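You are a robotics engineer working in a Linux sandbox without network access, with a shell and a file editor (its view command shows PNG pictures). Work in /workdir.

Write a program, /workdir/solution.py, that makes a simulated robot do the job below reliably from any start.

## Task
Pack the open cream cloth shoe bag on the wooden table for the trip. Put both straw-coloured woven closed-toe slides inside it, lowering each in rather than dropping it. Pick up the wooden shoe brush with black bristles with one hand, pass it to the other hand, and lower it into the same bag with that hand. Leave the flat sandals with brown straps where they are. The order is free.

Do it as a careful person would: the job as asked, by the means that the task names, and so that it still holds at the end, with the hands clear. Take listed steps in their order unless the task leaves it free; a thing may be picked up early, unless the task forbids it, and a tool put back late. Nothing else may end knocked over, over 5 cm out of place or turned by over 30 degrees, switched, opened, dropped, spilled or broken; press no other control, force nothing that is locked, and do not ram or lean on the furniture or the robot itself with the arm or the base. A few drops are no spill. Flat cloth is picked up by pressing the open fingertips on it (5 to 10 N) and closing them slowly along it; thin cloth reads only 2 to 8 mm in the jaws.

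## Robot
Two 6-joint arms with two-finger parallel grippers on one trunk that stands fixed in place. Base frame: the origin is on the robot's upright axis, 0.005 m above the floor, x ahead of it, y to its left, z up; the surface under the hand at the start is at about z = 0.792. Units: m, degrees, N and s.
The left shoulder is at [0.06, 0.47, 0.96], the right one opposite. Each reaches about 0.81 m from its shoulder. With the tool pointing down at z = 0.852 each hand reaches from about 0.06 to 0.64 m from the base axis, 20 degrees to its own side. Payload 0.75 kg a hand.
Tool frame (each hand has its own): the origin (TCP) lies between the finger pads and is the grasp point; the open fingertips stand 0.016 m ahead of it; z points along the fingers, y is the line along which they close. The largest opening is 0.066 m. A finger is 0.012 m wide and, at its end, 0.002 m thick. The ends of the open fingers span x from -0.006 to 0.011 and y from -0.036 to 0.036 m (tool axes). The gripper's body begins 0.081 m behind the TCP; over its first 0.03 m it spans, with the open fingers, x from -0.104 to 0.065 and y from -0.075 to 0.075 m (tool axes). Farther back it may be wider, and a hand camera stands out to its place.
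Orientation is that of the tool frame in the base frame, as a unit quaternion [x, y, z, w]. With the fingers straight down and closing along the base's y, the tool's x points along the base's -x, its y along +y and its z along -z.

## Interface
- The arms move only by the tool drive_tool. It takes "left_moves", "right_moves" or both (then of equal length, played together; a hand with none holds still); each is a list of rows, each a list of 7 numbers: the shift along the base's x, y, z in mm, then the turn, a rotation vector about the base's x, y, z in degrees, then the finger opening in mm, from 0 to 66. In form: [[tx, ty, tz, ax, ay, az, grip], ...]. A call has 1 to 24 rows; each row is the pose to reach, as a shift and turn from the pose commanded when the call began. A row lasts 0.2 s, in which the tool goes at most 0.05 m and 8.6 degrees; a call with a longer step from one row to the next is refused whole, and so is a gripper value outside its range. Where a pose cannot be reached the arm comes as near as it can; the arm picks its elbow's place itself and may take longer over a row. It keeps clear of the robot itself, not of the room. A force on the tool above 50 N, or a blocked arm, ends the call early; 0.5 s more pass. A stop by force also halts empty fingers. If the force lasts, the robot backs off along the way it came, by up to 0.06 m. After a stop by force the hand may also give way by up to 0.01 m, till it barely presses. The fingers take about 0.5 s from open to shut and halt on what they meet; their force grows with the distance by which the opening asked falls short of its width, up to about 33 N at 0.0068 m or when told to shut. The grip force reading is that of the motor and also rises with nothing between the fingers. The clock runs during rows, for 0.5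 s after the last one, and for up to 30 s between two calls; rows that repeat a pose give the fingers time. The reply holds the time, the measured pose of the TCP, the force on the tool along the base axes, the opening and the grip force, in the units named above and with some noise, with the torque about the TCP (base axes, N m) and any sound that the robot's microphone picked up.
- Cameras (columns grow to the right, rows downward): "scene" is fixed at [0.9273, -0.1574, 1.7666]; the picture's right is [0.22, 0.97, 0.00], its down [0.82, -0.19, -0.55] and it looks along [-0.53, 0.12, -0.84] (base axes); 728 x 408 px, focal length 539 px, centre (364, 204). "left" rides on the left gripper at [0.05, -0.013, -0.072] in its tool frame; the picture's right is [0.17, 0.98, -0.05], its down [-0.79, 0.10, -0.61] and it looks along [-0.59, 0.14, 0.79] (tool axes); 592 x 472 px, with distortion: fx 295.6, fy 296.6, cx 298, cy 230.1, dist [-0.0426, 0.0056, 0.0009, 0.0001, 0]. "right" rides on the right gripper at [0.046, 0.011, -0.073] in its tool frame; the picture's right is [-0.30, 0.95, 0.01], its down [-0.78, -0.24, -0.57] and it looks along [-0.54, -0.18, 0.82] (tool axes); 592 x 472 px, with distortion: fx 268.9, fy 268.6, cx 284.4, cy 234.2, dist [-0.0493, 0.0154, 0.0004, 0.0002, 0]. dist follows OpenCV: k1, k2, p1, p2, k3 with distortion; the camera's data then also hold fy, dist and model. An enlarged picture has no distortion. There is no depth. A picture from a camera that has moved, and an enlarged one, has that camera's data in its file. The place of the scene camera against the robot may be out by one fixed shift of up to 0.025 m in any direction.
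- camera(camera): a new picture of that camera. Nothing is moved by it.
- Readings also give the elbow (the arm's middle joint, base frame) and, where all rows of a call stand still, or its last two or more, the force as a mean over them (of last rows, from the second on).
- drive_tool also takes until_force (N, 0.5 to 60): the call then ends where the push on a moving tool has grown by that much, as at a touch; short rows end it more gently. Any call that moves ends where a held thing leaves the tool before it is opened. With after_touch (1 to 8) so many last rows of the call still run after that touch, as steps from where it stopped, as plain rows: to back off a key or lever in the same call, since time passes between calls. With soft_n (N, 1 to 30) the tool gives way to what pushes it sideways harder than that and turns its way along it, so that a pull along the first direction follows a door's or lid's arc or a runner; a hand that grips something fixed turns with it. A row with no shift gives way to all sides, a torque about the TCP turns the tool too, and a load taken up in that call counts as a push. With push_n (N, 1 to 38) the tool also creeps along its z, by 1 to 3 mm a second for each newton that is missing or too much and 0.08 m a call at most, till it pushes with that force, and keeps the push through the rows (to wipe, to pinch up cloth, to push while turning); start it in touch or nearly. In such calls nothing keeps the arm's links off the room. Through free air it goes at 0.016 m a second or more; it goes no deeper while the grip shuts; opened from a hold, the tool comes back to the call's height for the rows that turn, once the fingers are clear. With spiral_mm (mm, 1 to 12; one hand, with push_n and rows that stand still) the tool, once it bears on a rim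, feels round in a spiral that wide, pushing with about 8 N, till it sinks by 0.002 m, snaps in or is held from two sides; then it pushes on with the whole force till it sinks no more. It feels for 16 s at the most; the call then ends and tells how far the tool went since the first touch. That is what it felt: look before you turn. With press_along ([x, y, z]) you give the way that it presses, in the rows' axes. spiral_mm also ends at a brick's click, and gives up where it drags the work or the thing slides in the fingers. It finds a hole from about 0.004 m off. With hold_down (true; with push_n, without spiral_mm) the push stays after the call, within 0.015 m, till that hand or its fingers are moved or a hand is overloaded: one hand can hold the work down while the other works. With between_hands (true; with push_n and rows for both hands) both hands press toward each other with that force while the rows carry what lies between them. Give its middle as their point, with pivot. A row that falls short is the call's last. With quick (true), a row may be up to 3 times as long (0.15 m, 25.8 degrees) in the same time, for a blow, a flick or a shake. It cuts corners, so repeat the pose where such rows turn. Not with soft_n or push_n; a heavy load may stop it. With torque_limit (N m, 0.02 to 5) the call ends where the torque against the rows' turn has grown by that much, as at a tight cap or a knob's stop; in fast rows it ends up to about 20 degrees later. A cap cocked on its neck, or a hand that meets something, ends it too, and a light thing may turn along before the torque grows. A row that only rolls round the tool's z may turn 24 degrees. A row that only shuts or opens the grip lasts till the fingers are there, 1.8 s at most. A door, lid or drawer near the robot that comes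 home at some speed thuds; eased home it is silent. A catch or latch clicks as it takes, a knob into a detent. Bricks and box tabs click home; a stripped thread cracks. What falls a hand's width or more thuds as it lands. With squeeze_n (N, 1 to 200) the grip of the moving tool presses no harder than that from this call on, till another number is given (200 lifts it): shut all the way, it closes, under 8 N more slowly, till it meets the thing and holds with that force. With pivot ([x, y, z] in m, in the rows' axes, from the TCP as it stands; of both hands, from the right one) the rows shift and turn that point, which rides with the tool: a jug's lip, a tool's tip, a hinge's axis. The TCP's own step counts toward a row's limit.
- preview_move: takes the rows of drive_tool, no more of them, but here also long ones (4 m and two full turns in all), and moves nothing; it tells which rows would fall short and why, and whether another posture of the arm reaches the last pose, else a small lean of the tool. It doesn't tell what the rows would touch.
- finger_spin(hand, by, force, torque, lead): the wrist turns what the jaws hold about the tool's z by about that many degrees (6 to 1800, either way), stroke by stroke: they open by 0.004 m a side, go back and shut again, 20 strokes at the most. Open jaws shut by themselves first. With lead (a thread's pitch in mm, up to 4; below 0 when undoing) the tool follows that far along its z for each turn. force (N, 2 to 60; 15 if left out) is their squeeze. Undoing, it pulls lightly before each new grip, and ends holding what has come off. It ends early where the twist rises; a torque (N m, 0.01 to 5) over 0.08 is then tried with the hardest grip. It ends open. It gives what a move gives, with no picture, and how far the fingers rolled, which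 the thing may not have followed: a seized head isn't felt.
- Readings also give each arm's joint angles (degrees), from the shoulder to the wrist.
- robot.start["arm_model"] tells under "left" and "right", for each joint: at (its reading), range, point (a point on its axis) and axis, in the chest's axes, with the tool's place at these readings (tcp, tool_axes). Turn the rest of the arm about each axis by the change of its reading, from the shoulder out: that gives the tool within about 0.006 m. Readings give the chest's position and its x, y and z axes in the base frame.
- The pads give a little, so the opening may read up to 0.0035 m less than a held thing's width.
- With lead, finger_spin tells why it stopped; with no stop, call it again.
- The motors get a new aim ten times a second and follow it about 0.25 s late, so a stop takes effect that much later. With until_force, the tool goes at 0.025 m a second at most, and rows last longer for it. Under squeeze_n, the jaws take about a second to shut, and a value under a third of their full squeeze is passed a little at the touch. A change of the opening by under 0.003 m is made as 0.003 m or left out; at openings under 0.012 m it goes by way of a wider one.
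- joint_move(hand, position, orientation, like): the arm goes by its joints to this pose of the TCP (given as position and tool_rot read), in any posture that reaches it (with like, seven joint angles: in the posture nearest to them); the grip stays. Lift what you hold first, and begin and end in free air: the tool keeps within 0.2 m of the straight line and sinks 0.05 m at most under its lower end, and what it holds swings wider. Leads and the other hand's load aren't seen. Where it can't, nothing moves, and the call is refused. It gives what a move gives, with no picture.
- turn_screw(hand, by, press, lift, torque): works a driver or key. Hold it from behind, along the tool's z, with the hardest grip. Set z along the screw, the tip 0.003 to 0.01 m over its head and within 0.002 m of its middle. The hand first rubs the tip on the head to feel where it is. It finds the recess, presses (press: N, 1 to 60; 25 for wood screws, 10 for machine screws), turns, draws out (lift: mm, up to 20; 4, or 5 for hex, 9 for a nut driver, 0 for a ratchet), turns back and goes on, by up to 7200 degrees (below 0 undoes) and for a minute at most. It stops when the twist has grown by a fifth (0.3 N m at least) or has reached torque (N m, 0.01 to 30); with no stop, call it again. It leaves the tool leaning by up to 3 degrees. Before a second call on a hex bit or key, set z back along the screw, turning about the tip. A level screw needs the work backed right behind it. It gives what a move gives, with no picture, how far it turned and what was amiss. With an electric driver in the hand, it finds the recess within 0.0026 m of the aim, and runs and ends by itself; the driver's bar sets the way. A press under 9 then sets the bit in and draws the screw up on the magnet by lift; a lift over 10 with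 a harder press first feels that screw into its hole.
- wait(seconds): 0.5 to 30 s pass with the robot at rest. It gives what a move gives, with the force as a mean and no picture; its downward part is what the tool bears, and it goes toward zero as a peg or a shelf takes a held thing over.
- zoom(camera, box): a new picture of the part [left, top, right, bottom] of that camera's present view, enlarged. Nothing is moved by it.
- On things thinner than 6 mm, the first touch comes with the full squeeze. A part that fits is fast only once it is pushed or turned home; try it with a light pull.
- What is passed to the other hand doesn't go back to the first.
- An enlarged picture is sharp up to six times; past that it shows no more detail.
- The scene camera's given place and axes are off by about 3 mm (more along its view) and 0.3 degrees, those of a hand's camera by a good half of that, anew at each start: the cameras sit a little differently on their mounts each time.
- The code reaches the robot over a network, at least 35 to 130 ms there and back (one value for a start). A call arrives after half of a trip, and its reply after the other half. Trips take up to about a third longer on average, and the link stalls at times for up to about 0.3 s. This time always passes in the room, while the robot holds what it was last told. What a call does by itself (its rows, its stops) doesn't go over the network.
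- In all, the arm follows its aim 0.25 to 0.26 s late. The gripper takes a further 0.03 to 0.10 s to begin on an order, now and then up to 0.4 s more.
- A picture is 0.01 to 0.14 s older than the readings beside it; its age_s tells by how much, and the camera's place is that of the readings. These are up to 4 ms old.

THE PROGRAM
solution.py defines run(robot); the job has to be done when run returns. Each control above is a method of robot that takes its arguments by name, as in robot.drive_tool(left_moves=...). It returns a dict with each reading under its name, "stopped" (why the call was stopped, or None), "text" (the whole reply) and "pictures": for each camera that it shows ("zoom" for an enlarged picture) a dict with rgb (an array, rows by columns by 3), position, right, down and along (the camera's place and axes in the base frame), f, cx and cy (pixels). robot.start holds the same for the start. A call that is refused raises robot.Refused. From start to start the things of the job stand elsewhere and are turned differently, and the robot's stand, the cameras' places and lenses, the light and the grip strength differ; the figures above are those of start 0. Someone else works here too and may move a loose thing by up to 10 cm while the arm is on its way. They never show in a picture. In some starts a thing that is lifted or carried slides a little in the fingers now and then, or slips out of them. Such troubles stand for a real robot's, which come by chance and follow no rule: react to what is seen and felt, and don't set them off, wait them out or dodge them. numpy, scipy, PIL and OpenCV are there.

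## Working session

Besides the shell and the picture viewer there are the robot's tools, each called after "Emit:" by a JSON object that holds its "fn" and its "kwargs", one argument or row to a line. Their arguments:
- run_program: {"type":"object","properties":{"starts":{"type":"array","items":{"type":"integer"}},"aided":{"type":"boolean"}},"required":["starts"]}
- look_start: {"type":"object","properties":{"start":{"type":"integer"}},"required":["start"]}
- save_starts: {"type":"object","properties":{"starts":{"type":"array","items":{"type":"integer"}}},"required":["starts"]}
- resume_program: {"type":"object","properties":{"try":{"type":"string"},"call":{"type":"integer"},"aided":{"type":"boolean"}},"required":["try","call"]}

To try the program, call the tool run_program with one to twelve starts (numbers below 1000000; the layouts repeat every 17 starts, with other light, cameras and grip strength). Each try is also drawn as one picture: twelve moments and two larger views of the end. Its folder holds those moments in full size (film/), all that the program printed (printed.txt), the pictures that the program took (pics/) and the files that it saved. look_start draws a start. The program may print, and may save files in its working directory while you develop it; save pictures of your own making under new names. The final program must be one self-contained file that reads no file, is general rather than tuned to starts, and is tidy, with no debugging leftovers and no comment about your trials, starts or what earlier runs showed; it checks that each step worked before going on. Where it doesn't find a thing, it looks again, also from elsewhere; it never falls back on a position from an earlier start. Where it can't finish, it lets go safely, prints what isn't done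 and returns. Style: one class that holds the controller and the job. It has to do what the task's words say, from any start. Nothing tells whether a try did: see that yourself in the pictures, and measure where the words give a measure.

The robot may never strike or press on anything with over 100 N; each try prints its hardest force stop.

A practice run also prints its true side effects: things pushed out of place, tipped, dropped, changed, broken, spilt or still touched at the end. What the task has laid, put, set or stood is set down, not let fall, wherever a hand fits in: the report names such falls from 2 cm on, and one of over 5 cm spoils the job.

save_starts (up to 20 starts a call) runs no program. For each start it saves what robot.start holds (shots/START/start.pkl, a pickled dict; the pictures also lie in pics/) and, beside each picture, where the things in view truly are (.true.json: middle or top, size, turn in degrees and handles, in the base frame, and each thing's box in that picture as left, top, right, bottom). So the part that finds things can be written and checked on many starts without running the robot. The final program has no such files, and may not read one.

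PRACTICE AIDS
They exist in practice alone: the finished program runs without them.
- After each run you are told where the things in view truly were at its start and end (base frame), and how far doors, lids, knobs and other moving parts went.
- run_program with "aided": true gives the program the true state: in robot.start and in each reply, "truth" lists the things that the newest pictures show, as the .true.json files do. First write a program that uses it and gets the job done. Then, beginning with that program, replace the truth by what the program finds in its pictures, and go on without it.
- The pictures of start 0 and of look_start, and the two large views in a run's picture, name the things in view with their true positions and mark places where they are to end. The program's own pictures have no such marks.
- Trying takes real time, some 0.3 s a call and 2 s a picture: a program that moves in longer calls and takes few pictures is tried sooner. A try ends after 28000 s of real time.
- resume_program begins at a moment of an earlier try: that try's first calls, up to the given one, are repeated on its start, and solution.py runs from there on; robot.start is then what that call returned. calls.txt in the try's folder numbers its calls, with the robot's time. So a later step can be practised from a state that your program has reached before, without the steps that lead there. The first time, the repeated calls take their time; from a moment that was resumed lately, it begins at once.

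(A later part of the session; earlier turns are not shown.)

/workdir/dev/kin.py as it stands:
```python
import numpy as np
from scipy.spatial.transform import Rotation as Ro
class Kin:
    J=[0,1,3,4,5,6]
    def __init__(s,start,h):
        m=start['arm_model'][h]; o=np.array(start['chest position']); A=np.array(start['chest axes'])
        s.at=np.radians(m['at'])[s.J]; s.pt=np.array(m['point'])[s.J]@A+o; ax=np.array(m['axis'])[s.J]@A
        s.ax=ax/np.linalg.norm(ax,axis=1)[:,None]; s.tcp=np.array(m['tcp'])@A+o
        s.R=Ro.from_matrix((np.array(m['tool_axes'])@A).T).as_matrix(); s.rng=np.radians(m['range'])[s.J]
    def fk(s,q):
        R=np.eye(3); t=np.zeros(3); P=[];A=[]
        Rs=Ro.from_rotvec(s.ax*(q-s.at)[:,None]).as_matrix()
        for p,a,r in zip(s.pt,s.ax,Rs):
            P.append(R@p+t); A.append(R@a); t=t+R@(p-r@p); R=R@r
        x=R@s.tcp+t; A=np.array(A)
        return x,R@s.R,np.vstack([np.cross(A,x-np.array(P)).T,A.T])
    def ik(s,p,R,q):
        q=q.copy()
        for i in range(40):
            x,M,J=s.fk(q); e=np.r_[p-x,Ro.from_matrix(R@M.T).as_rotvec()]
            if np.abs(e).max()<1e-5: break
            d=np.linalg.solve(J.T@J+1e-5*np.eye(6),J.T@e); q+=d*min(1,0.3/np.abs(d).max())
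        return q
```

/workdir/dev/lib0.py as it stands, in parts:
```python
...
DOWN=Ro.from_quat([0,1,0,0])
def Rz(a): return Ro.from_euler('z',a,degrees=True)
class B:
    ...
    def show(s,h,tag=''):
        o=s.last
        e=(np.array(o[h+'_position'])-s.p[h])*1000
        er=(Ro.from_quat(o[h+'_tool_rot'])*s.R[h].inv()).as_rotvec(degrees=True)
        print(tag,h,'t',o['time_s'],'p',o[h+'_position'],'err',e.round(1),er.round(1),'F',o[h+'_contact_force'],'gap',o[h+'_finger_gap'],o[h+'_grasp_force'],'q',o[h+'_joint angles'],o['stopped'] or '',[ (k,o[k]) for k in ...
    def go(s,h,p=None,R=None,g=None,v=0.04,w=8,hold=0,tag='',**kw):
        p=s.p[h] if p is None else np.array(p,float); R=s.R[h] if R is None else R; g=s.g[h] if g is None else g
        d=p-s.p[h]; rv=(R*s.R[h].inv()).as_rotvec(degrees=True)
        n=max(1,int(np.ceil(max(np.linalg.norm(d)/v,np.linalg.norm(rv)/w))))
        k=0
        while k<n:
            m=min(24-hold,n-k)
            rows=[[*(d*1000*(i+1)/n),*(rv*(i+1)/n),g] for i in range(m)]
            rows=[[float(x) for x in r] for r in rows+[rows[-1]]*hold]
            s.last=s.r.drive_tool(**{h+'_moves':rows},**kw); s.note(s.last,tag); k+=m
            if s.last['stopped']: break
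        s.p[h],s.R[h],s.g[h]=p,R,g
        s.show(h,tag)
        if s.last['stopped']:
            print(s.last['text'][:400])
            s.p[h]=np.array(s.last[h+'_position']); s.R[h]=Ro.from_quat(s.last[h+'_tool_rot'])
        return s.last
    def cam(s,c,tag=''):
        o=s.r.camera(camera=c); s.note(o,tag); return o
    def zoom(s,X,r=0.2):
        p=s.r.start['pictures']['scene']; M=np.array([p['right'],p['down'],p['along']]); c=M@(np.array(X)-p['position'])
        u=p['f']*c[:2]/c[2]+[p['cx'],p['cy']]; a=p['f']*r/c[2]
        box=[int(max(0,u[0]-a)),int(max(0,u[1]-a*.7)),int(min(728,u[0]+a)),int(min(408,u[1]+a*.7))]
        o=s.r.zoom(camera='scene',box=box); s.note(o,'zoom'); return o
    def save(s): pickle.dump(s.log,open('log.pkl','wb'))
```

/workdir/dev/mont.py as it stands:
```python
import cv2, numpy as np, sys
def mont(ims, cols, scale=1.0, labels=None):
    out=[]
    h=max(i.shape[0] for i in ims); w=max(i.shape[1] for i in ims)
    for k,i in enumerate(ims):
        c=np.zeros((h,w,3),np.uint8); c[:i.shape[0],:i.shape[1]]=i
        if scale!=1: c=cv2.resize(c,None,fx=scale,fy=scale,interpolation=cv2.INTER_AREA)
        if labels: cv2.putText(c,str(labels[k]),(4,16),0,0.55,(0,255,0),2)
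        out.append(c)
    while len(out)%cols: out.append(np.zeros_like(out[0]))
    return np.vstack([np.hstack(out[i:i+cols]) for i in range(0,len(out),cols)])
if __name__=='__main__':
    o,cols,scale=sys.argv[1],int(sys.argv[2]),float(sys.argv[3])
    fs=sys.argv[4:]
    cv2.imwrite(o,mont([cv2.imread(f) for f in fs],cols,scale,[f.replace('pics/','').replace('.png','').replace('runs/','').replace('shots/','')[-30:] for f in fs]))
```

Emit:
{"fn": "run_program", "kwargs": {
  "starts": [14,1],
  "aided": true
}}

```text
start 14: the program ran to its end; ended at 52 s after 32 calls; force stops 0; side effects: slide l lies mostly off the cloth; slide r lies mostly off the cloth; shoe brush lies mostly off the cloth; picture: runs/004_start14/film.png
truly, at the start (base frame, m): left woven slide middle [0.373, -0.353, 0.83], turned 99.0 degrees; shoe bag middle [0.676, -0.126, 0.835]; right woven slide middle [0.297, 0.167, 0.83], turned -79.0 degrees; shoe brush middle [0.643, 0.212, 0.821], turned 3.0 degrees
truly, at the end (base frame, m): left woven slide middle [0.373, -0.353, 0.83], turned 99.0 degrees; shoe bag middle [0.676, -0.126, 0.835]; right woven slide middle [0.297, 0.167, 0.83], turned -79.0 degrees; shoe brush middle [0.643, 0.212, 0.821], turned 3.0 degrees; left sandal plait middle [0.641, -0.479, 0.814], its own corners [[0.639, -0.54, 0.812], [0.657, -0.538, 0.812], [0.65, -0.478, 0.812], [0.632, -0.481, 0.812]], 77% lying open
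truly, parts that move: wash case lid turns from 0 (shut) to 110 (open) degrees: -0 at the start, -0 to -0 on the way, -0 at the end
lag   0.67   1.52  -0.39  -0.80   0.07   1.22 | tau  -0.73   0.43   3.93   0.35   1.58  -0.00 | 0.07
l dq    0.0    0.0    0.0    0.0    0.0    0.0 | lag  -0.06  -0.03   0.04   0.16  -0.05  -0.02 | tau  -0.30   1.10   2.25  -0.07   1.08  -0.01 | 0.07
l dq  -24.1  -25.6   41.8    0.3  -15.8  -24.2 | lag  -0.60  -1.09   1.05  -0.17  -0.98  -0.48 | tau  -0.08  -0.14  -4.55  -0.13  -2.45   0.01 | 0.08
l dq   -0.2   -0.1    0.2    0.1   -0.1   -0.1 | lag  -0.43  -1.04   0.87  -0.23  -0.93  -0.42 | tau   0.32   0.05  -4.32   0.17  -2.43   0.02 | 0.14
l dq    2.9   25.7  -19.1   -0.5   -7.6   32.8 | lag  -0.18   1.40  -1.09   0.26  -0.27  -0.02 | tau  -0.15   1.19   5.16  -0.09   3.27   0.00 | 0.03
l dq    0.1    1.8    2.9    0.0   -5.3    0.1 | lag  -0.20   0.91  -0.01   0.27  -0.28  -0.06 | tau  -0.03  -2.49  -2.00  -0.06   0.07  -0.04 | 0.06
l dq   -0.1    0.8    2.4    0.0   -3.2    0.0 | lag  -0.18   1.13  -0.08   0.27  -0.43  -0.17 | tau   0.46  -2.51  -2.11   0.22  -0.04   0.04 | 0.06
l dq    0.0    0.0   -0.2    0.0    1.2    0.0 | lag  -0.19   0.48  -0.89   0.36  -0.05  -0.21 | tau  -0.07   1.94   4.10  -0.03   1.77   0.01 | 0.11
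l dq    0.0    0.0   -1.1    0.0    1.6    0.0 | lag  -0.16   0.00  -1.04   0.28   0.10  -0.14 | tau   0.14   2.54   3.82   0.06   1.25   0.04 | 0.06
l dq    0.0    0.0   -4.5    0.0    5.3    0.0 | lag  -0.18  -1.23  -0.53   0.31  -0.01  -0.14 | tau  -0.10   3.53   2.43  -0.06  -0.23   0.00 | 0.12
l dq    0.0   -0.7   -2.7    0.0    3.5    0.0 | lag  -0.12  -1.17  -0.78   0.22   0.12  -0.06 | tau   0.18   3.66   2.10   0.04  -0.62   0.02 | 0.1
l dq   -5.6   10.1  -18.5  -23.4  -25.6  -28.6 | lag   0.25   1.29  -2.36  -0.94   0.73   0.27 | tau  -1.17   1.66   5.66   0.59   4.31   0.08 | 0.17
l dq   -4.5   19.7  -24.6    3.6    2.4   -7.2 | lag   0.29   2.17  -4.50  -0.43   2.36  -0.11 | tau  -2.02   3.03   6.24   0.10   5.32   0.00 | 0.15
l dq    0.0    0.6    4.2   -0.9   -4.5    1.9 | lag   0.29   0.67  -1.40  -0.91   0.85   0.64 | tau   0.60  -3.45  -3.51  -0.20  -1.81   0.06 | 0.15
l dq    0.0    2.2  -13.5    1.9   10.6   -4.1 | lag   0.31   1.26  -2.78  -0.54   1.58  -0.06 | tau  -2.27   2.74   5.56  -0.16   5.57  -0.05 | 0.23
l dq    9.7  -57.9   80.3    3.5   25.5    8.5 | lag  -0.05  -0.15   0.19  -0.10  -0.05   0.32 | tau   0.71   0.54  -4.04  -0.42  -3.33  -0.00 | 0.12
l dq  -26.5  -11.2   10.0   35.6  -14.1  -31.2 | lag   0.47  -0.44   0.84  -0.03  -1.45   0.16 | tau  -0.82   0.14  -4.19   0.28  -2.36  -0.01 | 0.13

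start 1: the program ran to its end; ended at 52 s after 32 calls; force stops 0; side effects: slide l lies mostly off the cloth; slide r lies mostly off the cloth; shoe brush lies mostly off the cloth; picture: runs/004_start1/film.png
truly, at the start (base frame, m): left woven slide middle [0.316, -0.109, 0.77], turned -33.0 degrees; shoe bag middle [0.569, -0.05, 0.771]; right woven slide middle [0.32, 0.059, 0.77], turned 170.0 degrees; shoe brush middle [0.497, 0.3, 0.758], turned -152.0 degrees
truly, at the end (base frame, m): left woven slide middle [0.316, -0.109, 0.77], turned -33.0 degrees; shoe bag middle [0.569, -0.05, 0.771]; right woven slide middle [0.32, 0.059, 0.77], turned 170.0 degrees; shoe brush middle [0.497, 0.3, 0.758], turned -152.0 degrees; left sandal plait middle [0.524, -0.375, 0.751], its own corners [[0.52, -0.431, 0.75], [0.536, -0.43, 0.75], [0.532, -0.375, 0.75], [0.515, -0.376, 0.75]], 77% lying open; left braided sandal middle [0.566, -0.402, 0.751], turned 5.0 degrees; left sandal inner strap middle [0.59, -0.42, 0.763], its own corners [[0.633, -0.418, 0.76], [0.632, -0.41, 0.76], [0.55, -0.422, 0.748], [0.552, -0.431, 0.748]], 100% lying open; left sandal outer strap middle [0.59, -0.388, 0.752], its own corners [[0.63, -0.406, 0.76], [0.633, -0.398, 0.76], [0.548, -0.369, 0.748], [0.545, -0.377, 0.748]], 100% lying open; right sandal plait middle [0.528, -0.556, 0.751], its own corners [[0.539, -0.5, 0.75], [0.522, -0.499, 0.75], [0.52, -0.554, 0.75], [0.536, -0.555, 0.75]], 75% lying open; right sandal inner strap middle [0.593, -0.507, 0.763], its own corners [[0.635, -0.516, 0.76], [0.636, -0.507, 0.76], [0.554, -0.498, 0.748], [0.553, -0.507, 0.748]], 100% lying open; right braided sandal middle [0.57, -0.527, 0.751], turned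 -2.0 degrees; right sandal outer strap middle [0.592, -0.541, 0.762], its own corners [[0.637, -0.528, 0.76], [0.634, -0.52, 0.76], [0.55, -0.552, 0.748], [0.553, -0.56, 0.748]], 100% lying open
truly, parts that move: wash case lid turns from 0 (shut) to 110 (open) degrees: -0 at the start, -0 to -0 on the way, -0 at the end
| lag   0.54   1.69  -0.40  -0.61  -0.03   1.00 | tau  -0.68   0.88   4.83   0.53   1.83  -0.04 | 0.1
l dq    0.0    0.0    0.0    0.0    0.0    0.0 | lag   0.00   0.03  -0.04   0.00   0.01   0.00 | tau   0.09   0.37   0.60   0.13   0.11   0.02 | 0.18
l dq   -5.9  -22.5   23.6    0.0   -1.4   -5.9 | lag  -0.37  -1.04   1.12   0.12  -0.31  -0.26 | tau   0.09  -0.17  -3.91   0.08  -2.91   0.04 | 0.09
l dq   -0.1   -0.2    0.3    0.0    0.0   -0.1 | lag  -0.23  -0.92   0.83   0.08  -0.39  -0.12 | tau   0.06  -0.34  -4.43   0.04  -3.02   0.03 | 0.05
l dq    3.0   25.9  -18.7   -0.4   -7.5   33.0 | lag  -0.05   1.25  -1.44   0.49   0.12  -0.04 | tau  -0.33   1.13   4.62  -0.12   3.20  -0.02 | 0.07
l dq    0.1    1.6    2.7    0.0   -5.0    0.3 | lag  -0.18   1.06  -0.24   0.46  -0.07  -0.32 | tau  -0.19  -2.31  -2.16  -0.06  -0.13  -0.02 | 0.15
l dq    0.0    1.1    2.3    0.0   -3.5    0.0 | lag  -0.20   1.03  -0.26   0.47  -0.02  -0.36 | tau  -0.14  -1.86  -1.84  -0.02  -0.10   0.03 | 0.16
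l dq    0.0    0.0   -0.2    0.0    1.1    0.0 | lag  -0.18   0.42  -1.10   0.50   0.61  -0.35 | tau  -0.74   2.26   4.40  -0.26   1.76   0.01 | 0.13
l dq    0.0    0.0   -1.1    0.0    1.6    0.0 | lag  -0.20  -0.11  -1.15   0.49   0.61  -0.36 | tau   0.30   2.38   3.26   0.22   0.87   0.01 | 0.08
l dq    0.0   -0.3   -4.1    0.0    5.2    0.0 | lag  -0.12  -1.14  -1.06   0.43   0.66  -0.34 | tau  -0.23   2.68   1.43  -0.01  -0.60   0.06 | 0.09
l dq    0.0   -0.5   -3.4   -0.1    4.0    0.0 | lag  -0.13  -1.24  -0.64   0.49   0.25  -0.33 | tau  -0.52   3.29   2.11  -0.23  -0.45  -0.04 | 0.05
l dq   -5.4   10.9  -19.8  -23.1  -24.9  -28.8 | lag   0.03   0.45  -0.92  -0.93   0.06   0.19 | tau  -0.86   1.86   5.40   0.67   4.11   0.10 | 0.1
l dq   -4.4   19.9  -25.1    3.2    2.7   -7.3 | lag  -0.02   0.90  -2.30  -0.09   1.36   0.10 | tau  -0.40   3.65   6.35   0.49   5.17  -0.02 | 0.11
l dq   -0.1    0.8    6.5   -0.9   -5.7    2.3 | lag   0.01  -0.67  -1.60  -0.40   1.01   0.27 | tau   1.50  -0.39  -2.24   0.21  -2.04   0.02 | 0.18
l dq    0.0    0.6  -12.9    2.0   10.3   -4.2 | lag   0.06   1.33  -3.18  -0.25   1.88  -0.21 | tau  -1.40   2.46   5.41   0.03   5.42  -0.04 | 0.04
l dq    9.1  -57.5   79.2    3.7   25.5    7.9 | lag   0.35  -0.29   0.49   0.03   0.33   0.80 | tau   0.49   0.11  -3.68  -0.58  -2.83  -0.06 | 0.06
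l dq  -25.6  -11.4   10.4   35.5  -14.3  -30.2 | lag  -0.06  -0.27   0.60   0.18  -0.61  -0.49 | tau  -0.48  -0.31  -4.43   0.59  -2.11   0.03 | 0.1
```

```bash
cd /workdir; cat > dev/a2.py <<'E'
import pickle,sys
from kin import *
from lib0 import *
from scipy.optimize import least_squares
seq=[(None,None),([.3,.3,1.05],DOWN),(None,None),([.4,.2,.98],Rz(30)*DOWN)]+[([.4,.2,z],None) for z in (.95,.93,.94,.95,.98,1.0)]+[([.6,.2,1.05],Ro.from_euler('y',-40,degrees=True)*DOWN)]+[([.68,.2,z],None) for z in(1,.97,1.02)]+[([.3,.35,1.02],Ro.from_euler('x',a,degrees=True)*DOWN) for a in(20,-20)]
f=lambda a,n:' '.join(f'{x:6.{n}f}' for x in a)
for s in (14,1):
  L=[o for _,o in pickle.load(open(f'/workdir/runs/004_start{s}/log.pkl','rb'))]
  for k,(h,sg) in enumerate((('right',-1),('left',1))):
    K=Kin(L[0],h); p=np.array(L[0][h+'_position']); R=Ro.from_quat(L[0][h+'_tool_rot']); R0=R
    D=[]; q0=np.radians(L[0][h+'_joint angles'])[K.J]
    for (a,b),o in zip(seq,L[1+16*k:]):
        if a: p=np.array(a)*[1,sg,1]
        if b is not None: R=b
        q=np.radians(o[h+'_joint angles'])[K.J]; qm=K.ik(np.array(o[h+'_position']),Ro.from_quat(o[h+'_tool_rot']).as_matrix(),q)
        D.append((p,R,qm,np.degrees(q-q0))); q0=q
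    def lags(x): return np.array([np.degrees(K.ik(p+x[:3]/1000,(R*R0.inv()*DOWN).as_matrix(),qm)-qm) for p,R,qm,dq in D])
    dq=np.array([d[3] for d in D])
    def res(x): return ((lags(x)-np.sign(dq)*x[3:9])*(abs(dq)>0.5)).ravel()
    r=least_squares(res,np.zeros(9),diff_step=None,loss='soft_l1',f_scale=0.2,jac=lambda x:np.array([(res(x+.3*e)-res(x))/.3 for e in np.eye(9)]).T)
    print(s,h,f(r.x,2),'rms',res(r.x).std().round(2),'start lag',f(lags(r.x)[0],2))
    if k==0:
        for a,b in zip(dq,lags(r.x)): print('   ',f(a,1),'|',f(b,2))
E
cd dev; python3 a2.py
```

```text
Traceback (most recent call last):
  File "/workdir/dev/a2.py", line 8, in <module>
    L=[o for _,o in pickle.load(open(f'/workdir/runs/004_start{s}/log.pkl','rb'))]
                                ~~~~^^^^^^^^^^^^^^^^^^^^^^^^^^^^^^^^^^^^^^^^^^^^
FileNotFoundError: [Errno 2] No such file or directory: '/workdir/runs/004_start14/log.pkl'
```

```bash
cd /workdir; sed -i "s/^            print(h\[0\].*/            pass/" dev/e2.py; echo "    b.save()" >> dev/e2.py; cat dev/lib0.py dev/kin.py dev/e2.py > solution.py
```

```text
(no output)
```

Emit:
{"fn": "run_program", "kwargs": {
  "starts": [14,1],
  "aided": true
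}}

```text
start 14: the program ran to its end; ended at 52 s after 32 calls; force stops 0; side effects: slide l lies mostly off the cloth; slide r lies mostly off the cloth; shoe brush lies mostly off the cloth; picture: runs/005_start14/film.png
truly, at the start (base frame, m): left woven slide middle [0.373, -0.353, 0.83], turned 99.0 degrees; shoe bag middle [0.676, -0.126, 0.835]; right woven slide middle [0.297, 0.167, 0.83], turned -79.0 degrees; shoe brush middle [0.643, 0.212, 0.821], turned 3.0 degrees
truly, at the end (base frame, m): left woven slide middle [0.373, -0.353, 0.83], turned 99.0 degrees; shoe bag middle [0.676, -0.126, 0.835]; right woven slide middle [0.297, 0.167, 0.83], turned -79.0 degrees; shoe brush middle [0.643, 0.212, 0.821], turned 3.0 degrees; left sandal plait middle [0.641, -0.479, 0.814], its own corners [[0.639, -0.54, 0.812], [0.657, -0.538, 0.812], [0.65, -0.478, 0.812], [0.632, -0.481, 0.812]], 77% lying open
truly, parts that move: wash case lid turns from 0 (shut) to 110 (open) degrees: -0 at the start, -0 to -0 on the way, -0 at the end

start 1: the program ran to its end; ended at 52 s after 32 calls; force stops 0; side effects: slide l lies mostly off the cloth; slide r lies mostly off the cloth; shoe brush lies mostly off the cloth; picture: runs/005_start1/film.png
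truly, at the start (base frame, m): left woven slide middle [0.316, -0.109, 0.77], turned -33.0 degrees; shoe bag middle [0.569, -0.05, 0.771]; right woven slide middle [0.32, 0.059, 0.77], turned 170.0 degrees; shoe brush middle [0.497, 0.3, 0.758], turned -152.0 degrees
truly, at the end (base frame, m): left woven slide middle [0.316, -0.109, 0.77], turned -33.0 degrees; shoe bag middle [0.569, -0.05, 0.771]; right woven slide middle [0.32, 0.059, 0.77], turned 170.0 degrees; shoe brush middle [0.497, 0.3, 0.758], turned -152.0 degrees; left sandal plait middle [0.524, -0.375, 0.751], its own corners [[0.52, -0.431, 0.75], [0.536, -0.43, 0.75], [0.532, -0.375, 0.75], [0.515, -0.376, 0.75]], 77% lying open; left braided sandal middle [0.566, -0.402, 0.751], turned 5.0 degrees; left sandal inner strap middle [0.59, -0.42, 0.763], its own corners [[0.633, -0.418, 0.76], [0.632, -0.41, 0.76], [0.55, -0.422, 0.748], [0.552, -0.431, 0.748]], 100% lying open; left sandal outer strap middle [0.59, -0.388, 0.752], its own corners [[0.63, -0.406, 0.76], [0.633, -0.398, 0.76], [0.548, -0.369, 0.748], [0.545, -0.377, 0.748]], 100% lying open; right sandal plait middle [0.528, -0.556, 0.751], its own corners [[0.539, -0.5, 0.75], [0.522, -0.499, 0.75], [0.52, -0.554, 0.75], [0.536, -0.555, 0.75]], 75% lying open; right sandal inner strap middle [0.593, -0.507, 0.763], its own corners [[0.635, -0.516, 0.76], [0.636, -0.507, 0.76], [0.554, -0.498, 0.748], [0.553, -0.507, 0.748]], 100% lying open; right braided sandal middle [0.57, -0.527, 0.751], turned -2.0 degrees; right sandal outer strap middle [0.592, -0.541, 0.762], its own corners [[0.637, -0.528, 0.76], [0.634, -0.52, 0.76], [0.55, -0.552, 0.748], [0.553, -0.56, 0.748]], 100% lying open
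truly, parts that move: wash case lid turns from 0 (shut) to 110 (open) degrees: -0 at the start, -0 to -0 on the way, -0 at the end
```

```bash
cd /workdir/dev; sed -i 's/004_start/005_start/' a2.py; python3 a2.py
```

```text
14 right   0.56  -2.10   5.73   0.26   0.40   0.83   0.36   0.35   0.31 rms 0.28 start lag  -0.18  -0.77  -0.00  -0.06  -0.05  -0.20
       0.0    0.0    0.0    0.0    0.0    0.0 |  -0.18  -0.77  -0.00  -0.06  -0.05  -0.20
     -24.9  -27.8   44.0    0.0  -16.3  -24.9 |  -0.53  -0.58  -0.28   0.32  -0.48  -0.66
      -0.4   -0.2    0.1    0.2   -0.1   -0.4 |  -0.07  -0.50  -0.34  -0.02  -0.40  -0.07
       2.9   27.1  -20.0    0.4   -7.1  -26.7 |   0.18   0.52  -1.05  -0.03  -0.36  -0.27
       0.3    1.3    3.1    0.0   -5.4   -0.1 |  -0.03   0.30   0.04  -0.03  -0.36  -0.37
       0.0    1.1    2.3    0.0   -3.4    0.0 |  -0.04   0.28   0.05  -0.03  -0.35  -0.38
       0.0    0.1   -0.1    0.0    1.0    0.0 |  -0.10  -0.29  -1.09   0.08   0.44  -0.46
       0.0    0.0   -1.2    0.0    1.8    0.0 |  -0.03  -0.84  -0.98  -0.04   0.30  -0.35
       0.0   -0.3   -4.0    0.0    5.1    0.0 |  -0.13  -1.72  -1.10  -0.04   0.44  -0.20
       0.0   -0.3   -3.3    0.0    3.7    0.0 |  -0.16  -1.93  -0.87  -0.04   0.42  -0.23
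      -4.8   10.2  -19.0  -23.9  -25.1   31.1 |  -0.33   0.35  -1.63  -0.62  -0.33   0.16
      -4.9   20.4  -25.9    3.6    2.9   -7.1 |   0.04   0.09  -1.58  -0.15   0.40  -0.14
       0.0   -0.2    5.8   -1.1   -5.3    2.4 |   0.08  -0.55  -0.16  -0.56  -0.38   0.33
       0.0    2.4  -13.9    2.0   10.8   -4.4 |   0.10  -0.41  -0.57  -0.37  -0.03   0.09
     -16.7  -69.3   90.3   39.2   10.5  -22.1 |  -0.42  -1.06   1.05   0.25  -0.38  -0.80
      25.8    9.3   -8.6  -35.3   14.2   30.2 |   0.14   0.64  -0.76  -0.68   0.34   0.39
14 left  -0.85   1.87   4.83  -0.02   0.60   0.51  -0.04   0.23   0.19 rms 0.43 start lag  -0.05  -0.70   0.06   0.09   0.03   0.09
1 right  -0.79  -3.35   6.34   0.25  -0.05   0.58   0.27   0.34   0.14 rms 0.36 start lag  -0.15  -1.09   0.38   0.04  -0.05  -0.03
       0.0    0.0    0.0    0.0    0.0    0.0 |  -0.15  -1.09   0.38   0.04  -0.05  -0.03
     -25.3  -28.3   41.3    0.5  -13.1  -25.6 |  -0.42  -1.94   0.97  -0.22  -0.56  -0.07
      -0.3   -0.3    0.4    0.0   -0.3    0.0 |  -0.16  -1.55   0.56  -0.28  -0.21  -0.03
       2.9   26.6  -19.7    0.5   -7.2  -26.9 |   0.18  -0.23  -0.19  -0.45  -0.31  -0.08
       0.1    0.9    3.6    0.0   -5.5   -0.1 |   0.14   0.11   0.41  -0.42  -0.27   0.04
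       0.0    1.1    2.3    0.0   -3.4   -0.1 |   0.11   0.01   0.53  -0.43  -0.29   0.03
       0.0    0.0    0.0    0.0    1.1    0.0 |   0.06  -0.49  -0.73  -0.36   0.46   0.08
       0.0    0.0   -1.0    0.0    1.6    0.0 |   0.07  -0.97  -0.98  -0.37   0.57   0.09
       0.1    0.0   -4.2    0.0    5.2    0.0 |   0.00  -2.20  -0.78  -0.29   0.58   0.10
       0.0   -0.3   -3.5    0.0    4.1    0.1 |   0.02  -2.44  -0.34  -0.43   0.06   0.00
      -4.8   10.3  -19.5  -24.0  -25.4   30.8 |  -0.22  -0.21  -0.56  -0.84  -0.27   0.79
      -4.5   19.9  -24.9    3.5    2.8   -6.6 |  -0.23  -0.24  -0.90  -0.31   0.24   0.08
      -0.1    0.6    6.0   -1.1   -5.6    2.2 |  -0.12  -1.67   0.34  -0.77  -0.30   0.69
       0.0    1.2  -13.3    2.1   10.6   -4.2 |  -0.11  -0.25  -0.86  -0.42   0.39   0.17
     -16.9  -68.6   89.7   39.2   10.8  -22.4 |  -0.56  -1.37   0.59   0.08   0.37  -0.52
      26.1    9.3   -9.4  -35.7   14.9   31.0 |  -0.14   0.24  -0.35  -0.48   0.18   0.01
1 left  -0.55   0.66   3.98   0.23   0.23   0.63   0.27   0.32   0.25 rms 0.36 start lag  -0.04  -0.62   0.09   0.04  -0.12   0.08
```

```bash
cd /workdir; cat >> dev/lib0.py <<'E'
    def to(s,h,p,R=None,**k):
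        "move with the present lag taken into account"
        e=s.p[h]-np.array(s.last[h+'_position'])
        return s.go(h,np.array(p)+e,R,**k)
    def tr(s,n):
        t=s.T[n]; print('   TRUE',n,t['centre'],t.get('yaw'),t.get('tilt'),t.get('foot_top_z'))
def tilt(az,a): return Ro.from_rotvec(Rz(az).apply([0,-1,0])*a,degrees=True)
E
sed -i "s/,'q',o\[h+'_joint angles'\]//; s/print(s.last\['text'\]\[:400\])/pass/" dev/lib0.py
cat > dev/e3.py <<'E'
def run(robot):
    b=B(robot)
    try:
        n='left woven slide'
        t=b.T[n]; c=np.array(t['centre']); z=t['foot_top_z'][0]; L,W,H=t['size']; yaw=t['yaw']
        h='right'
        b.go('left',[0.55,0.2,z+0.25],Rz(-70)*tilt(0,20)*DOWN)
        g=c+Rz(yaw).apply([-0.1*L,0.028,0]); R=Rz(yaw)*DOWN
        b.go(h,[g[0],g[1],z+0.16],R,g=46)
        b.go(h,[g[0],g[1],z+0.11]); b.cam(h)
        b.to(h,[g[0],g[1],z+0.08],v=0.015); b.cam(h)
        b.to(h,[g[0],g[1],z+0.02],v=0.005,until_force=6,tag='touch'); b.cam(h)
        b.go(h,g=0,tag='shut'); b.cam(h); b.zoom(c); b.tr(n)
        b.go(h,[g[0],g[1],z+0.2],v=0.02,tag='lift'); b.cam(h); b.zoom(b.p[h]); b.tr(n)
        R=tilt(23,32)*Rz(94)*DOWN
        b.go(h,[0.685,-0.245,z+0.2],R,v=0.03,tag='over'); b.cam(h); b.cam('scene'); b.cam('left'); b.tr(n)
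        b.go(h,[0.685,-0.245,z+0.15],v=0.02)
        b.to(h,[0.685,-0.245,z+0.10],v=0.02); b.cam('left'); b.tr(n)
        b.to(h,[0.685,-0.245,z+0.03],v=0.005,until_force=5,tag='down'); b.cam(h); b.zoom(b.p[h],.3); b.cam('left'); b.tr(n)
        b.go(h,g=30,tag='open'); b.cam('left'); b.tr(n)
        b.go(h,b.p[h]+[-0.04,-0.02,0.15],v=0.02,tag='up'); b.cam(h); b.zoom([.68,-.2,z],.3); b.cam('left'); b.tr(n)
    finally: b.save()
E
cat dev/lib0.py dev/e3.py > solution.py
```

```text
(no output)
```

Emit:
{"fn": "run_program", "kwargs": {
  "starts": [14],
  "aided": true
}}

```text
start 14: the program ran to its end; ended at 24 s after 31 calls; force stops 0; side effects: slide l lies mostly off the cloth; slide r lies mostly off the cloth; shoe brush lies mostly off the cloth; picture: runs/006_start14/film.png
truly, at the start (base frame, m): left woven slide middle [0.373, -0.353, 0.83], turned 99.0 degrees; shoe bag middle [0.676, -0.126, 0.835]; right woven slide middle [0.297, 0.167, 0.83], turned -79.0 degrees; shoe brush middle [0.643, 0.212, 0.821], turned 3.0 degrees
truly, at the end (base frame, m): left woven slide middle [0.355, -0.426, 0.83], turned 97.0 degrees; shoe bag middle [0.676, -0.126, 0.835]; right woven slide middle [0.297, 0.167, 0.83], turned -79.0 degrees; shoe brush middle [0.643, 0.212, 0.821], turned 3.0 degrees; wash case lid middle [0.913, -0.201, 0.896], turned to -0.0 degrees (shut 0.0, open 110.0); left sandal plait middle [0.641, -0.479, 0.814], its own corners [[0.639, -0.54, 0.812], [0.657, -0.538, 0.812], [0.65, -0.478, 0.812], [0.632, -0.481, 0.812]], 77% lying open; left sandal outer strap middle [0.713, -0.49, 0.815], its own corners [[0.758, -0.508, 0.823], [0.761, -0.499, 0.823], [0.667, -0.471, 0.811], [0.664, -0.48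, 0.811]], 100% lying open; left braided sandal middle [0.688, -0.506, 0.813], turned 7.0 degrees; left sandal inner strap middle [0.715, -0.525, 0.826], its own corners [[0.762, -0.521, 0.823], [0.76, -0.512, 0.823], [0.672, -0.529, 0.811], [0.674, -0.538, 0.811]], 100% lying open; wash case middle [0.916, -0.201, 0.84], turned -95.0 degrees; right sandal inner strap middle [0.722, -0.619, 0.826], its own corners [[0.768, -0.627, 0.823], [0.769, -0.617, 0.823], [0.679, -0.611, 0.811], [0.679, -0.62, 0.811]], 100% lying open
truly, parts that move: wash case lid turns from 0 (shut) to 110 (open) degrees: -0 at the start, -0 to -0 on the way, -0 at the end
 left t 2.6 p [0.5484, 0.2021, 1.0498] err [-1.6  2.1 -0.2] [ 0.   1.3 -0. ] F [-24.4, 10.6, -10.6] gap 0.0659 0.0  []
 right t 5.7 p [0.3472, -0.3848, 0.9648] err [-2.5  0.1  4.8] [ 0.1  2.4 -0.2] F [8.5, 3.5, 4.6] gap 0.046 0.0  []
 right t 6.7 p [0.3481, -0.386, 0.9181] err [-1.6 -1.1  8.1] [ 0.2  1.5 -0.2] F [3.0, 0.4, 6.2] gap 0.046 0.0  []
 right t 8.0 p [0.3514, -0.3854, 0.8822] err [ 0.1 -1.5 10.3] [ 0.2  1.5 -0.2] F [3.2, 0.3, 7.8] gap 0.046 0.0  []
touch right t 9.8 p [0.3508, -0.3859, 0.8645] err [ 1.2 -2.5 54.8] [ 0.1  1.2 -0.2] F [0.1, 0.2, 2.8] gap 0.046 0.3 stopped in row 6 (right hand): the force on the tool changed by as much as was asked; the commanded pose now lies on the row's line, as far along as the tool got []
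shut right t 10.9 p [0.3505, -0.3858, 0.8656] err [-0.3  0.1  1.1] [-0.1  0.1  0. ] F [2.8, 1.1, 2.1] gap 0.0 25.7  []
   TRUE left woven slide [0.356, -0.426, 0.83] 97.0 0 [0.8, 0.859]
lift right t 13.0 p [0.3493, -0.3848, 0.9913] err [-0.4  0.1 -8.7] [-0.3  1.2  0. ] F [0.4, -0.6, -9.1] gap 0.0 25.6  []
   TRUE left woven slide [0.355, -0.426, 0.83] 97.0 0 [0.8, 0.859]
over right t 16.4 p [0.6853, -0.2449, 0.9958] err [ 0.3  0.1 -4.2] [-0.3  0.5 -0.1] F [-30.4, -11.5, -8.5] gap 0.0 25.8  []
   TRUE left woven slide [0.355, -0.426, 0.83] 97.0 0 [0.8, 0.859]
 right t 17.8 p [0.6863, -0.2449, 0.94] err [  1.3   0.1 -10. ] [-0.5  0.9 -0.5] F [16.0, 5.3, 5.5] gap 0.0 25.7  []
 right t 19.0 p [0.6842, -0.2458, 0.906] err [ 0.5 -0.7 -4. ] [-0.3  0.4 -0.3] F [9.1, 3.5, 5.4] gap 0.0 25.8  []
   TRUE left woven slide [0.355, -0.426, 0.83] 97.0 0 [0.8, 0.859]
down right t 20.2 p [0.6833, -0.2453, 0.9009] err [-1.2 -1.  66.9] [-0.4  1.1 -0.2] F [-18.3, -5.7, -5.1] gap 0.0 26.0 stopped in row 3 (right hand): the force on the tool changed by as much as was asked; the commanded pose now lies on the row's line, as far along as the tool got []
   TRUE left woven slide [0.355, -0.426, 0.83] 97.0 0 [0.8, 0.859]
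open right t 21.9 p [0.6821, -0.2456, 0.8991] err [-1.2 -0.3 -1.8] [-0.2  0.3 -0.1] F [-5.7, -1.5, -1.5] gap 0.03 0.0  []
   TRUE left woven slide [0.355, -0.426, 0.83] 97.0 0 [0.8, 0.859]
up right t 24.2 p [0.6477, -0.2619, 1.0378] err [  4.4   3.4 -13.1] [-0.5  1.5  0.3] F [-1.9, -1.2, -9.8] gap 0.03 0.0  []
   TRUE left woven slide [0.355, -0.426, 0.83] 97.0 0 [0.8, 0.859]
```

```bash
cd /workdir; python3 dev/mont.py /tmp/a.jpg 5 0.55 $(ls runs/006_start14/pics/*.png | grep -v 000_)
```

```text
(no output)
```

View /tmp/a.jpg

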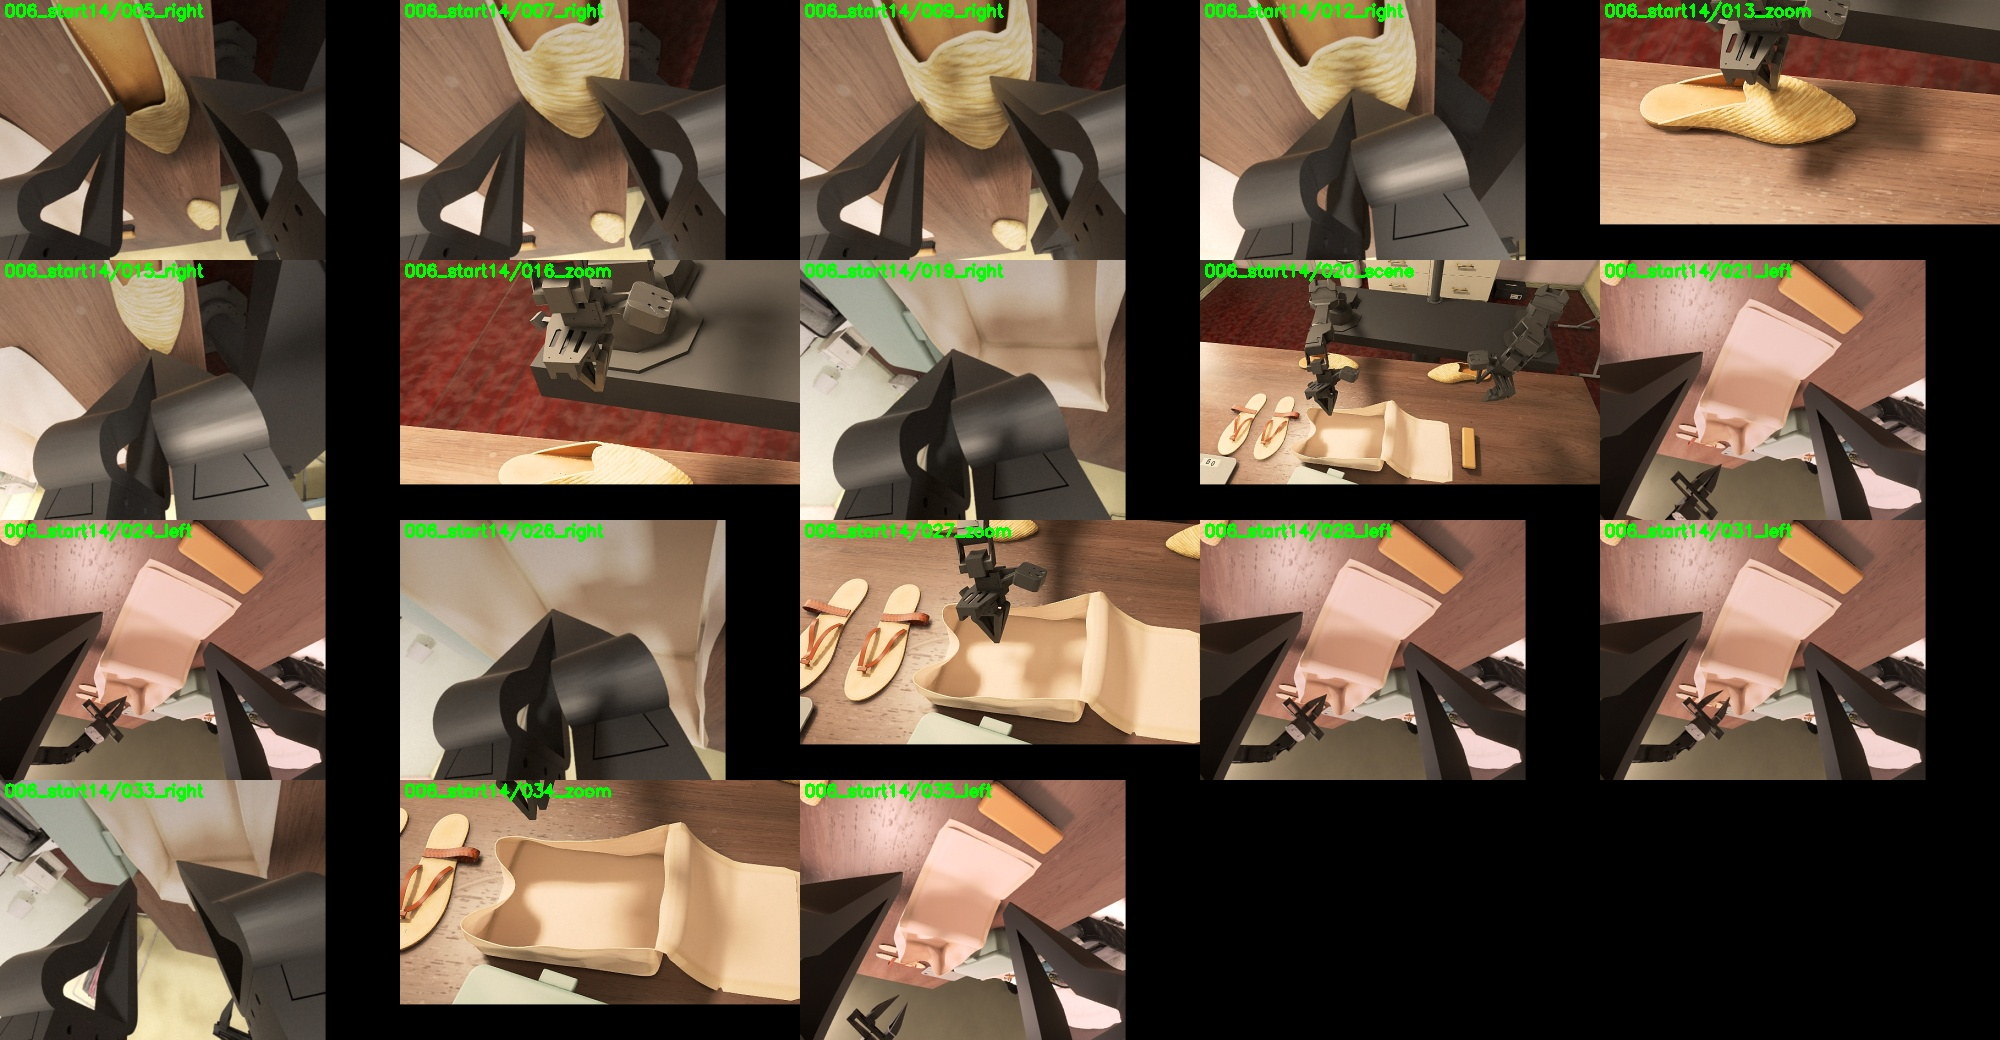

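```bash
cd /workdir; sed -i "s/o\['stopped'\] or ''/(o['stopped'] or '')[:90]/" dev/lib0.py
cat > dev/e3.py <<'E'
def run(robot):
    b=B(robot); show=b.show; b.show=lambda h,tag='': show(h,tag) if tag else None
    try:
        n='left woven slide'; h='right'
        b.go('left',[0.55,0.2,1.05],Rz(-70)*tilt(0,20)*DOWN)
        for k in range(3):
            t=b.T[n]; c=np.array(t['centre']); z=t['foot_top_z'][0]; L,W,H=t['size']; yaw=t['yaw']
            g=c+Rz(yaw).apply([-0.1*L,0.028,0]); R=Rz(yaw)*DOWN
            b.go(h,[g[0],g[1],z+0.16],R,g=46)
            b.go(h,[g[0],g[1],z+0.11]); 
            b.to(h,[g[0],g[1],z+0.08],v=0.015); b.cam(h)
            if np.linalg.norm(b.T[n]['centre']-c)<0.005: break
        b.to(h,[g[0],g[1],z+0.02],v=0.005,until_force=6,tag='touch'); b.cam(h)
        b.go(h,g=0,tag='shut'); b.cam(h); b.zoom(c); b.tr(n)
        b.go(h,[g[0],g[1],z+0.2],v=0.02,tag='lift'); b.cam(h); b.zoom(b.p[h]); b.tr(n)
        R=tilt(23,32)*Rz(94)*DOWN
        b.go(h,[0.685,-0.245,z+0.2],R,v=0.03,tag='over'); b.cam(h); b.cam('scene'); b.tr(n)
        b.go(h,[0.685,-0.245,z+0.15],v=0.02)
        b.to(h,[0.685,-0.245,z+0.10],v=0.02); b.cam('left'); b.tr(n)
        for i in range(7):
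            b.go(h,b.p[h]-[0,0,0.01],v=0.005,tag='down'); b.tr(n)
        b.cam(h); b.zoom(b.p[h],.3); b.tr(n)
        b.go(h,g=30,tag='open'); b.zoom(b.p[h],.3); b.tr(n)
        b.go(h,b.p[h]+[-0.04,-0.02,0.15],v=0.02,tag='up'); b.cam(h); b.zoom([.68,-.2,z],.3); b.tr(n)
    finally: b.save()
E
cat dev/lib0.py dev/e3.py > solution.py
```

```text
(no output)
```

Emit:
{"fn": "run_program", "kwargs": {
  "starts": [14],
  "aided": true
}}

```text
start 14: the program ran to its end; ended at 34 s after 33 calls; force stops 0; side effects: slide r lies mostly off the cloth; shoe brush lies mostly off the cloth; picture: runs/007_start14/film.png
truly, at the start (base frame, m): left woven slide middle [0.373, -0.353, 0.83], turned 99.0 degrees; shoe bag middle [0.676, -0.126, 0.835]; right woven slide middle [0.297, 0.167, 0.83], turned -79.0 degrees; shoe brush middle [0.643, 0.212, 0.821], turned 3.0 degrees
truly, at the end (base frame, m): left woven slide middle [0.729, -0.214, 0.831], turned 84.0 degrees; shoe bag middle [0.674, -0.126, 0.831]; right woven slide middle [0.297, 0.167, 0.83], turned -79.0 degrees; shoe brush middle [0.643, 0.212, 0.821], turned 3.0 degrees; left sandal plait middle [0.641, -0.479, 0.814], its own corners [[0.639, -0.54, 0.812], [0.657, -0.538, 0.812], [0.65, -0.478, 0.812], [0.632, -0.481, 0.812]], 77% lying open; left sandal outer strap middle [0.713, -0.49, 0.815], its own corners [[0.758, -0.508, 0.823], [0.761, -0.499, 0.823], [0.667, -0.471, 0.811], [0.664, -0.48, 0.811]], 100% lying open; wash case lid middle [0.913, -0.201, 0.896], turned to -0.0 degrees (shut 0.0, open 110.0); left braided sandal middle [0.688, -0.506, 0.813], turned 7.0 degrees; left sandal inner strap middle [0.715, -0.525, 0.826], its own corners [[0.762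, -0.521, 0.823], [0.76, -0.512, 0.823], [0.672, -0.529, 0.811], [0.674, -0.538, 0.811]], 100% lying open; wash case middle [0.916, -0.201, 0.84], turned -95.0 degrees; right sandal inner strap middle [0.722, -0.619, 0.826], its own corners [[0.768, -0.627, 0.823], [0.769, -0.617, 0.823], [0.679, -0.611, 0.811], [0.679, -0.62, 0.811]], 100% lying open; right braided sandal middle [0.698, -0.641, 0.813], turned 0.0 degrees; right sandal outer strap middle [0.725, -0.654, 0.815], its own corners [[0.77, -0.639, 0.823], [0.767, -0.631, 0.823], [0.677, -0.67, 0.811], [0.681, -0.678, 0.811]], 100% lying open; right sandal plait middle [0.654, -0.675, 0.814], its own corners [[0.663, -0.614, 0.812], [0.645, -0.614, 0.812], [0.645, -0.673, 0.812], [0.663, -0.673, 0.812]], 75% lying open
truly, parts that move: wash case lid turns from 0 (shut) to 110 (open) degrees: -0 at the start, -0 to -0 on the way, -0 at the end
the tool changed by as much as was asked; the []
shut right t 12.9 p [0.3501, -0.3851, 0.8293] err [-0.1  0.1  0.5] [0. 0. 0.] F [-4.3, -1.1, 0.6] gap 0.009 32.9  []
   TRUE left woven slide [0.384, -0.355, 0.831] 94.0 2 [0.799, 0.863]
lift right t 15.4 p [0.3496, -0.3849, 0.9909] err [-0.1  0.  -9.1] [-0.4  1.6  0. ] F [0.4, -1.3, -10.6] gap 0.009 33.1  []
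   TRUE left woven slide [0.383, -0.353, 0.992] 95.0 1 [0.962, 1.023]
over right t 18.8 p [0.6849, -0.2457, 0.9913] err [-0.1 -0.7 -8.7] [-0.4  0.5  0.1] F [-30.9, -11.4, -10.5] gap 0.0086 33.2  []
   TRUE left woven slide [0.714, -0.222, 1.02] 93.0 35 [0.94, 1.099]
   TRUE left woven slide [0.713, -0.222, 0.937] 93.0 35 [0.857, 1.017]
down right t 22.4 p [0.6855, -0.2447, 0.8956] err [ 1.7  0.6 -4.7] [-0.2  0.2  0. ] F [5.4, 2.7, 5.3] gap 0.0086 32.9  []
   TRUE left woven slide [0.714, -0.222, 0.925] 93.0 35 [0.845, 1.005]
down right t 23.6 p [0.685, -0.2448, 0.8863] err [ 1.2  0.5 -4. ] [-0.2  0.1  0.1] F [6.1, 2.5, 5.2] gap 0.0086 32.9  []
   TRUE left woven slide [0.713, -0.222, 0.916] 93.0 35 [0.836, 0.995]
down right t 24.8 p [0.6852, -0.2451, 0.8773] err [ 1.4  0.2 -3. ] [-0.1  0.1  0.1] F [6.8, 1.9, 5.9] gap 0.0086 32.8  []
   TRUE left woven slide [0.714, -0.222, 0.907] 93.0 35 [0.827, 0.987]
down right t 26.0 p [0.6844, -0.2456, 0.8669] err [ 0.6 -0.3 -3.4] [-0.1  0.1 -0. ] F [6.9, 2.7, 5.9] gap 0.0086 33.1  []
   TRUE left woven slide [0.713, -0.223, 0.897] 93.0 35 [0.817, 0.976]
down right t 27.2 p [0.6837, -0.2457, 0.8562] err [-0.1 -0.4 -4.1] [-0.1  0.1  0.1] F [5.7, 2.9, 4.6] gap 0.0086 33.3  []
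   TRUE left woven slide [0.712, -0.223, 0.886] 93.0 36 [0.806, 0.966]
down right t 28.4 p [0.6843, -0.2456, 0.847] err [ 0.5 -0.3 -3.3] [-0.1  0.1  0.1] F [6.5, 3.5, 5.4] gap 0.0086 33.3  []
   TRUE left woven slide [0.713, -0.223, 0.877] 93.0 36 [0.797, 0.956]
down right t 29.6 p [0.685, -0.2456, 0.8364] err [ 1.2 -0.3 -3.9] [-0.2  0.1 -0. ] F [5.0, 1.7, 4.4] gap 0.0086 32.7  []
   TRUE left woven slide [0.713, -0.223, 0.866] 93.0 36 [0.787, 0.946]
   TRUE left woven slide [0.713, -0.223, 0.866] 93.0 36 [0.787, 0.946]
open right t 31.1 p [0.6853, -0.2457, 0.8364] err [ 1.5 -0.4 -3.9] [-0.4 -0.   0.2] F [-1.2, -0.2, -0.4] gap 0.0304 0.1  []
   TRUE left woven slide [0.734, -0.212, 0.831] 86.0 0 [0.8, 0.861]
up right t 33.4 p [0.6452, -0.2634, 0.9588] err [  1.4   1.9 -31.5] [-0.6  2.3  0.1] F [7.3, 3.3, -5.2] gap 0.0304 0.0  []
   TRUE left woven slide [0.729, -0.214, 0.831] 84.0 0 [0.8, 0.861]
```

```bash
cd /workdir; python3 dev/mont.py /tmp/a.jpg 5 0.55 $(ls runs/007_start14/pics/*.png | grep -v 000_)
```

```text
(no output)
```

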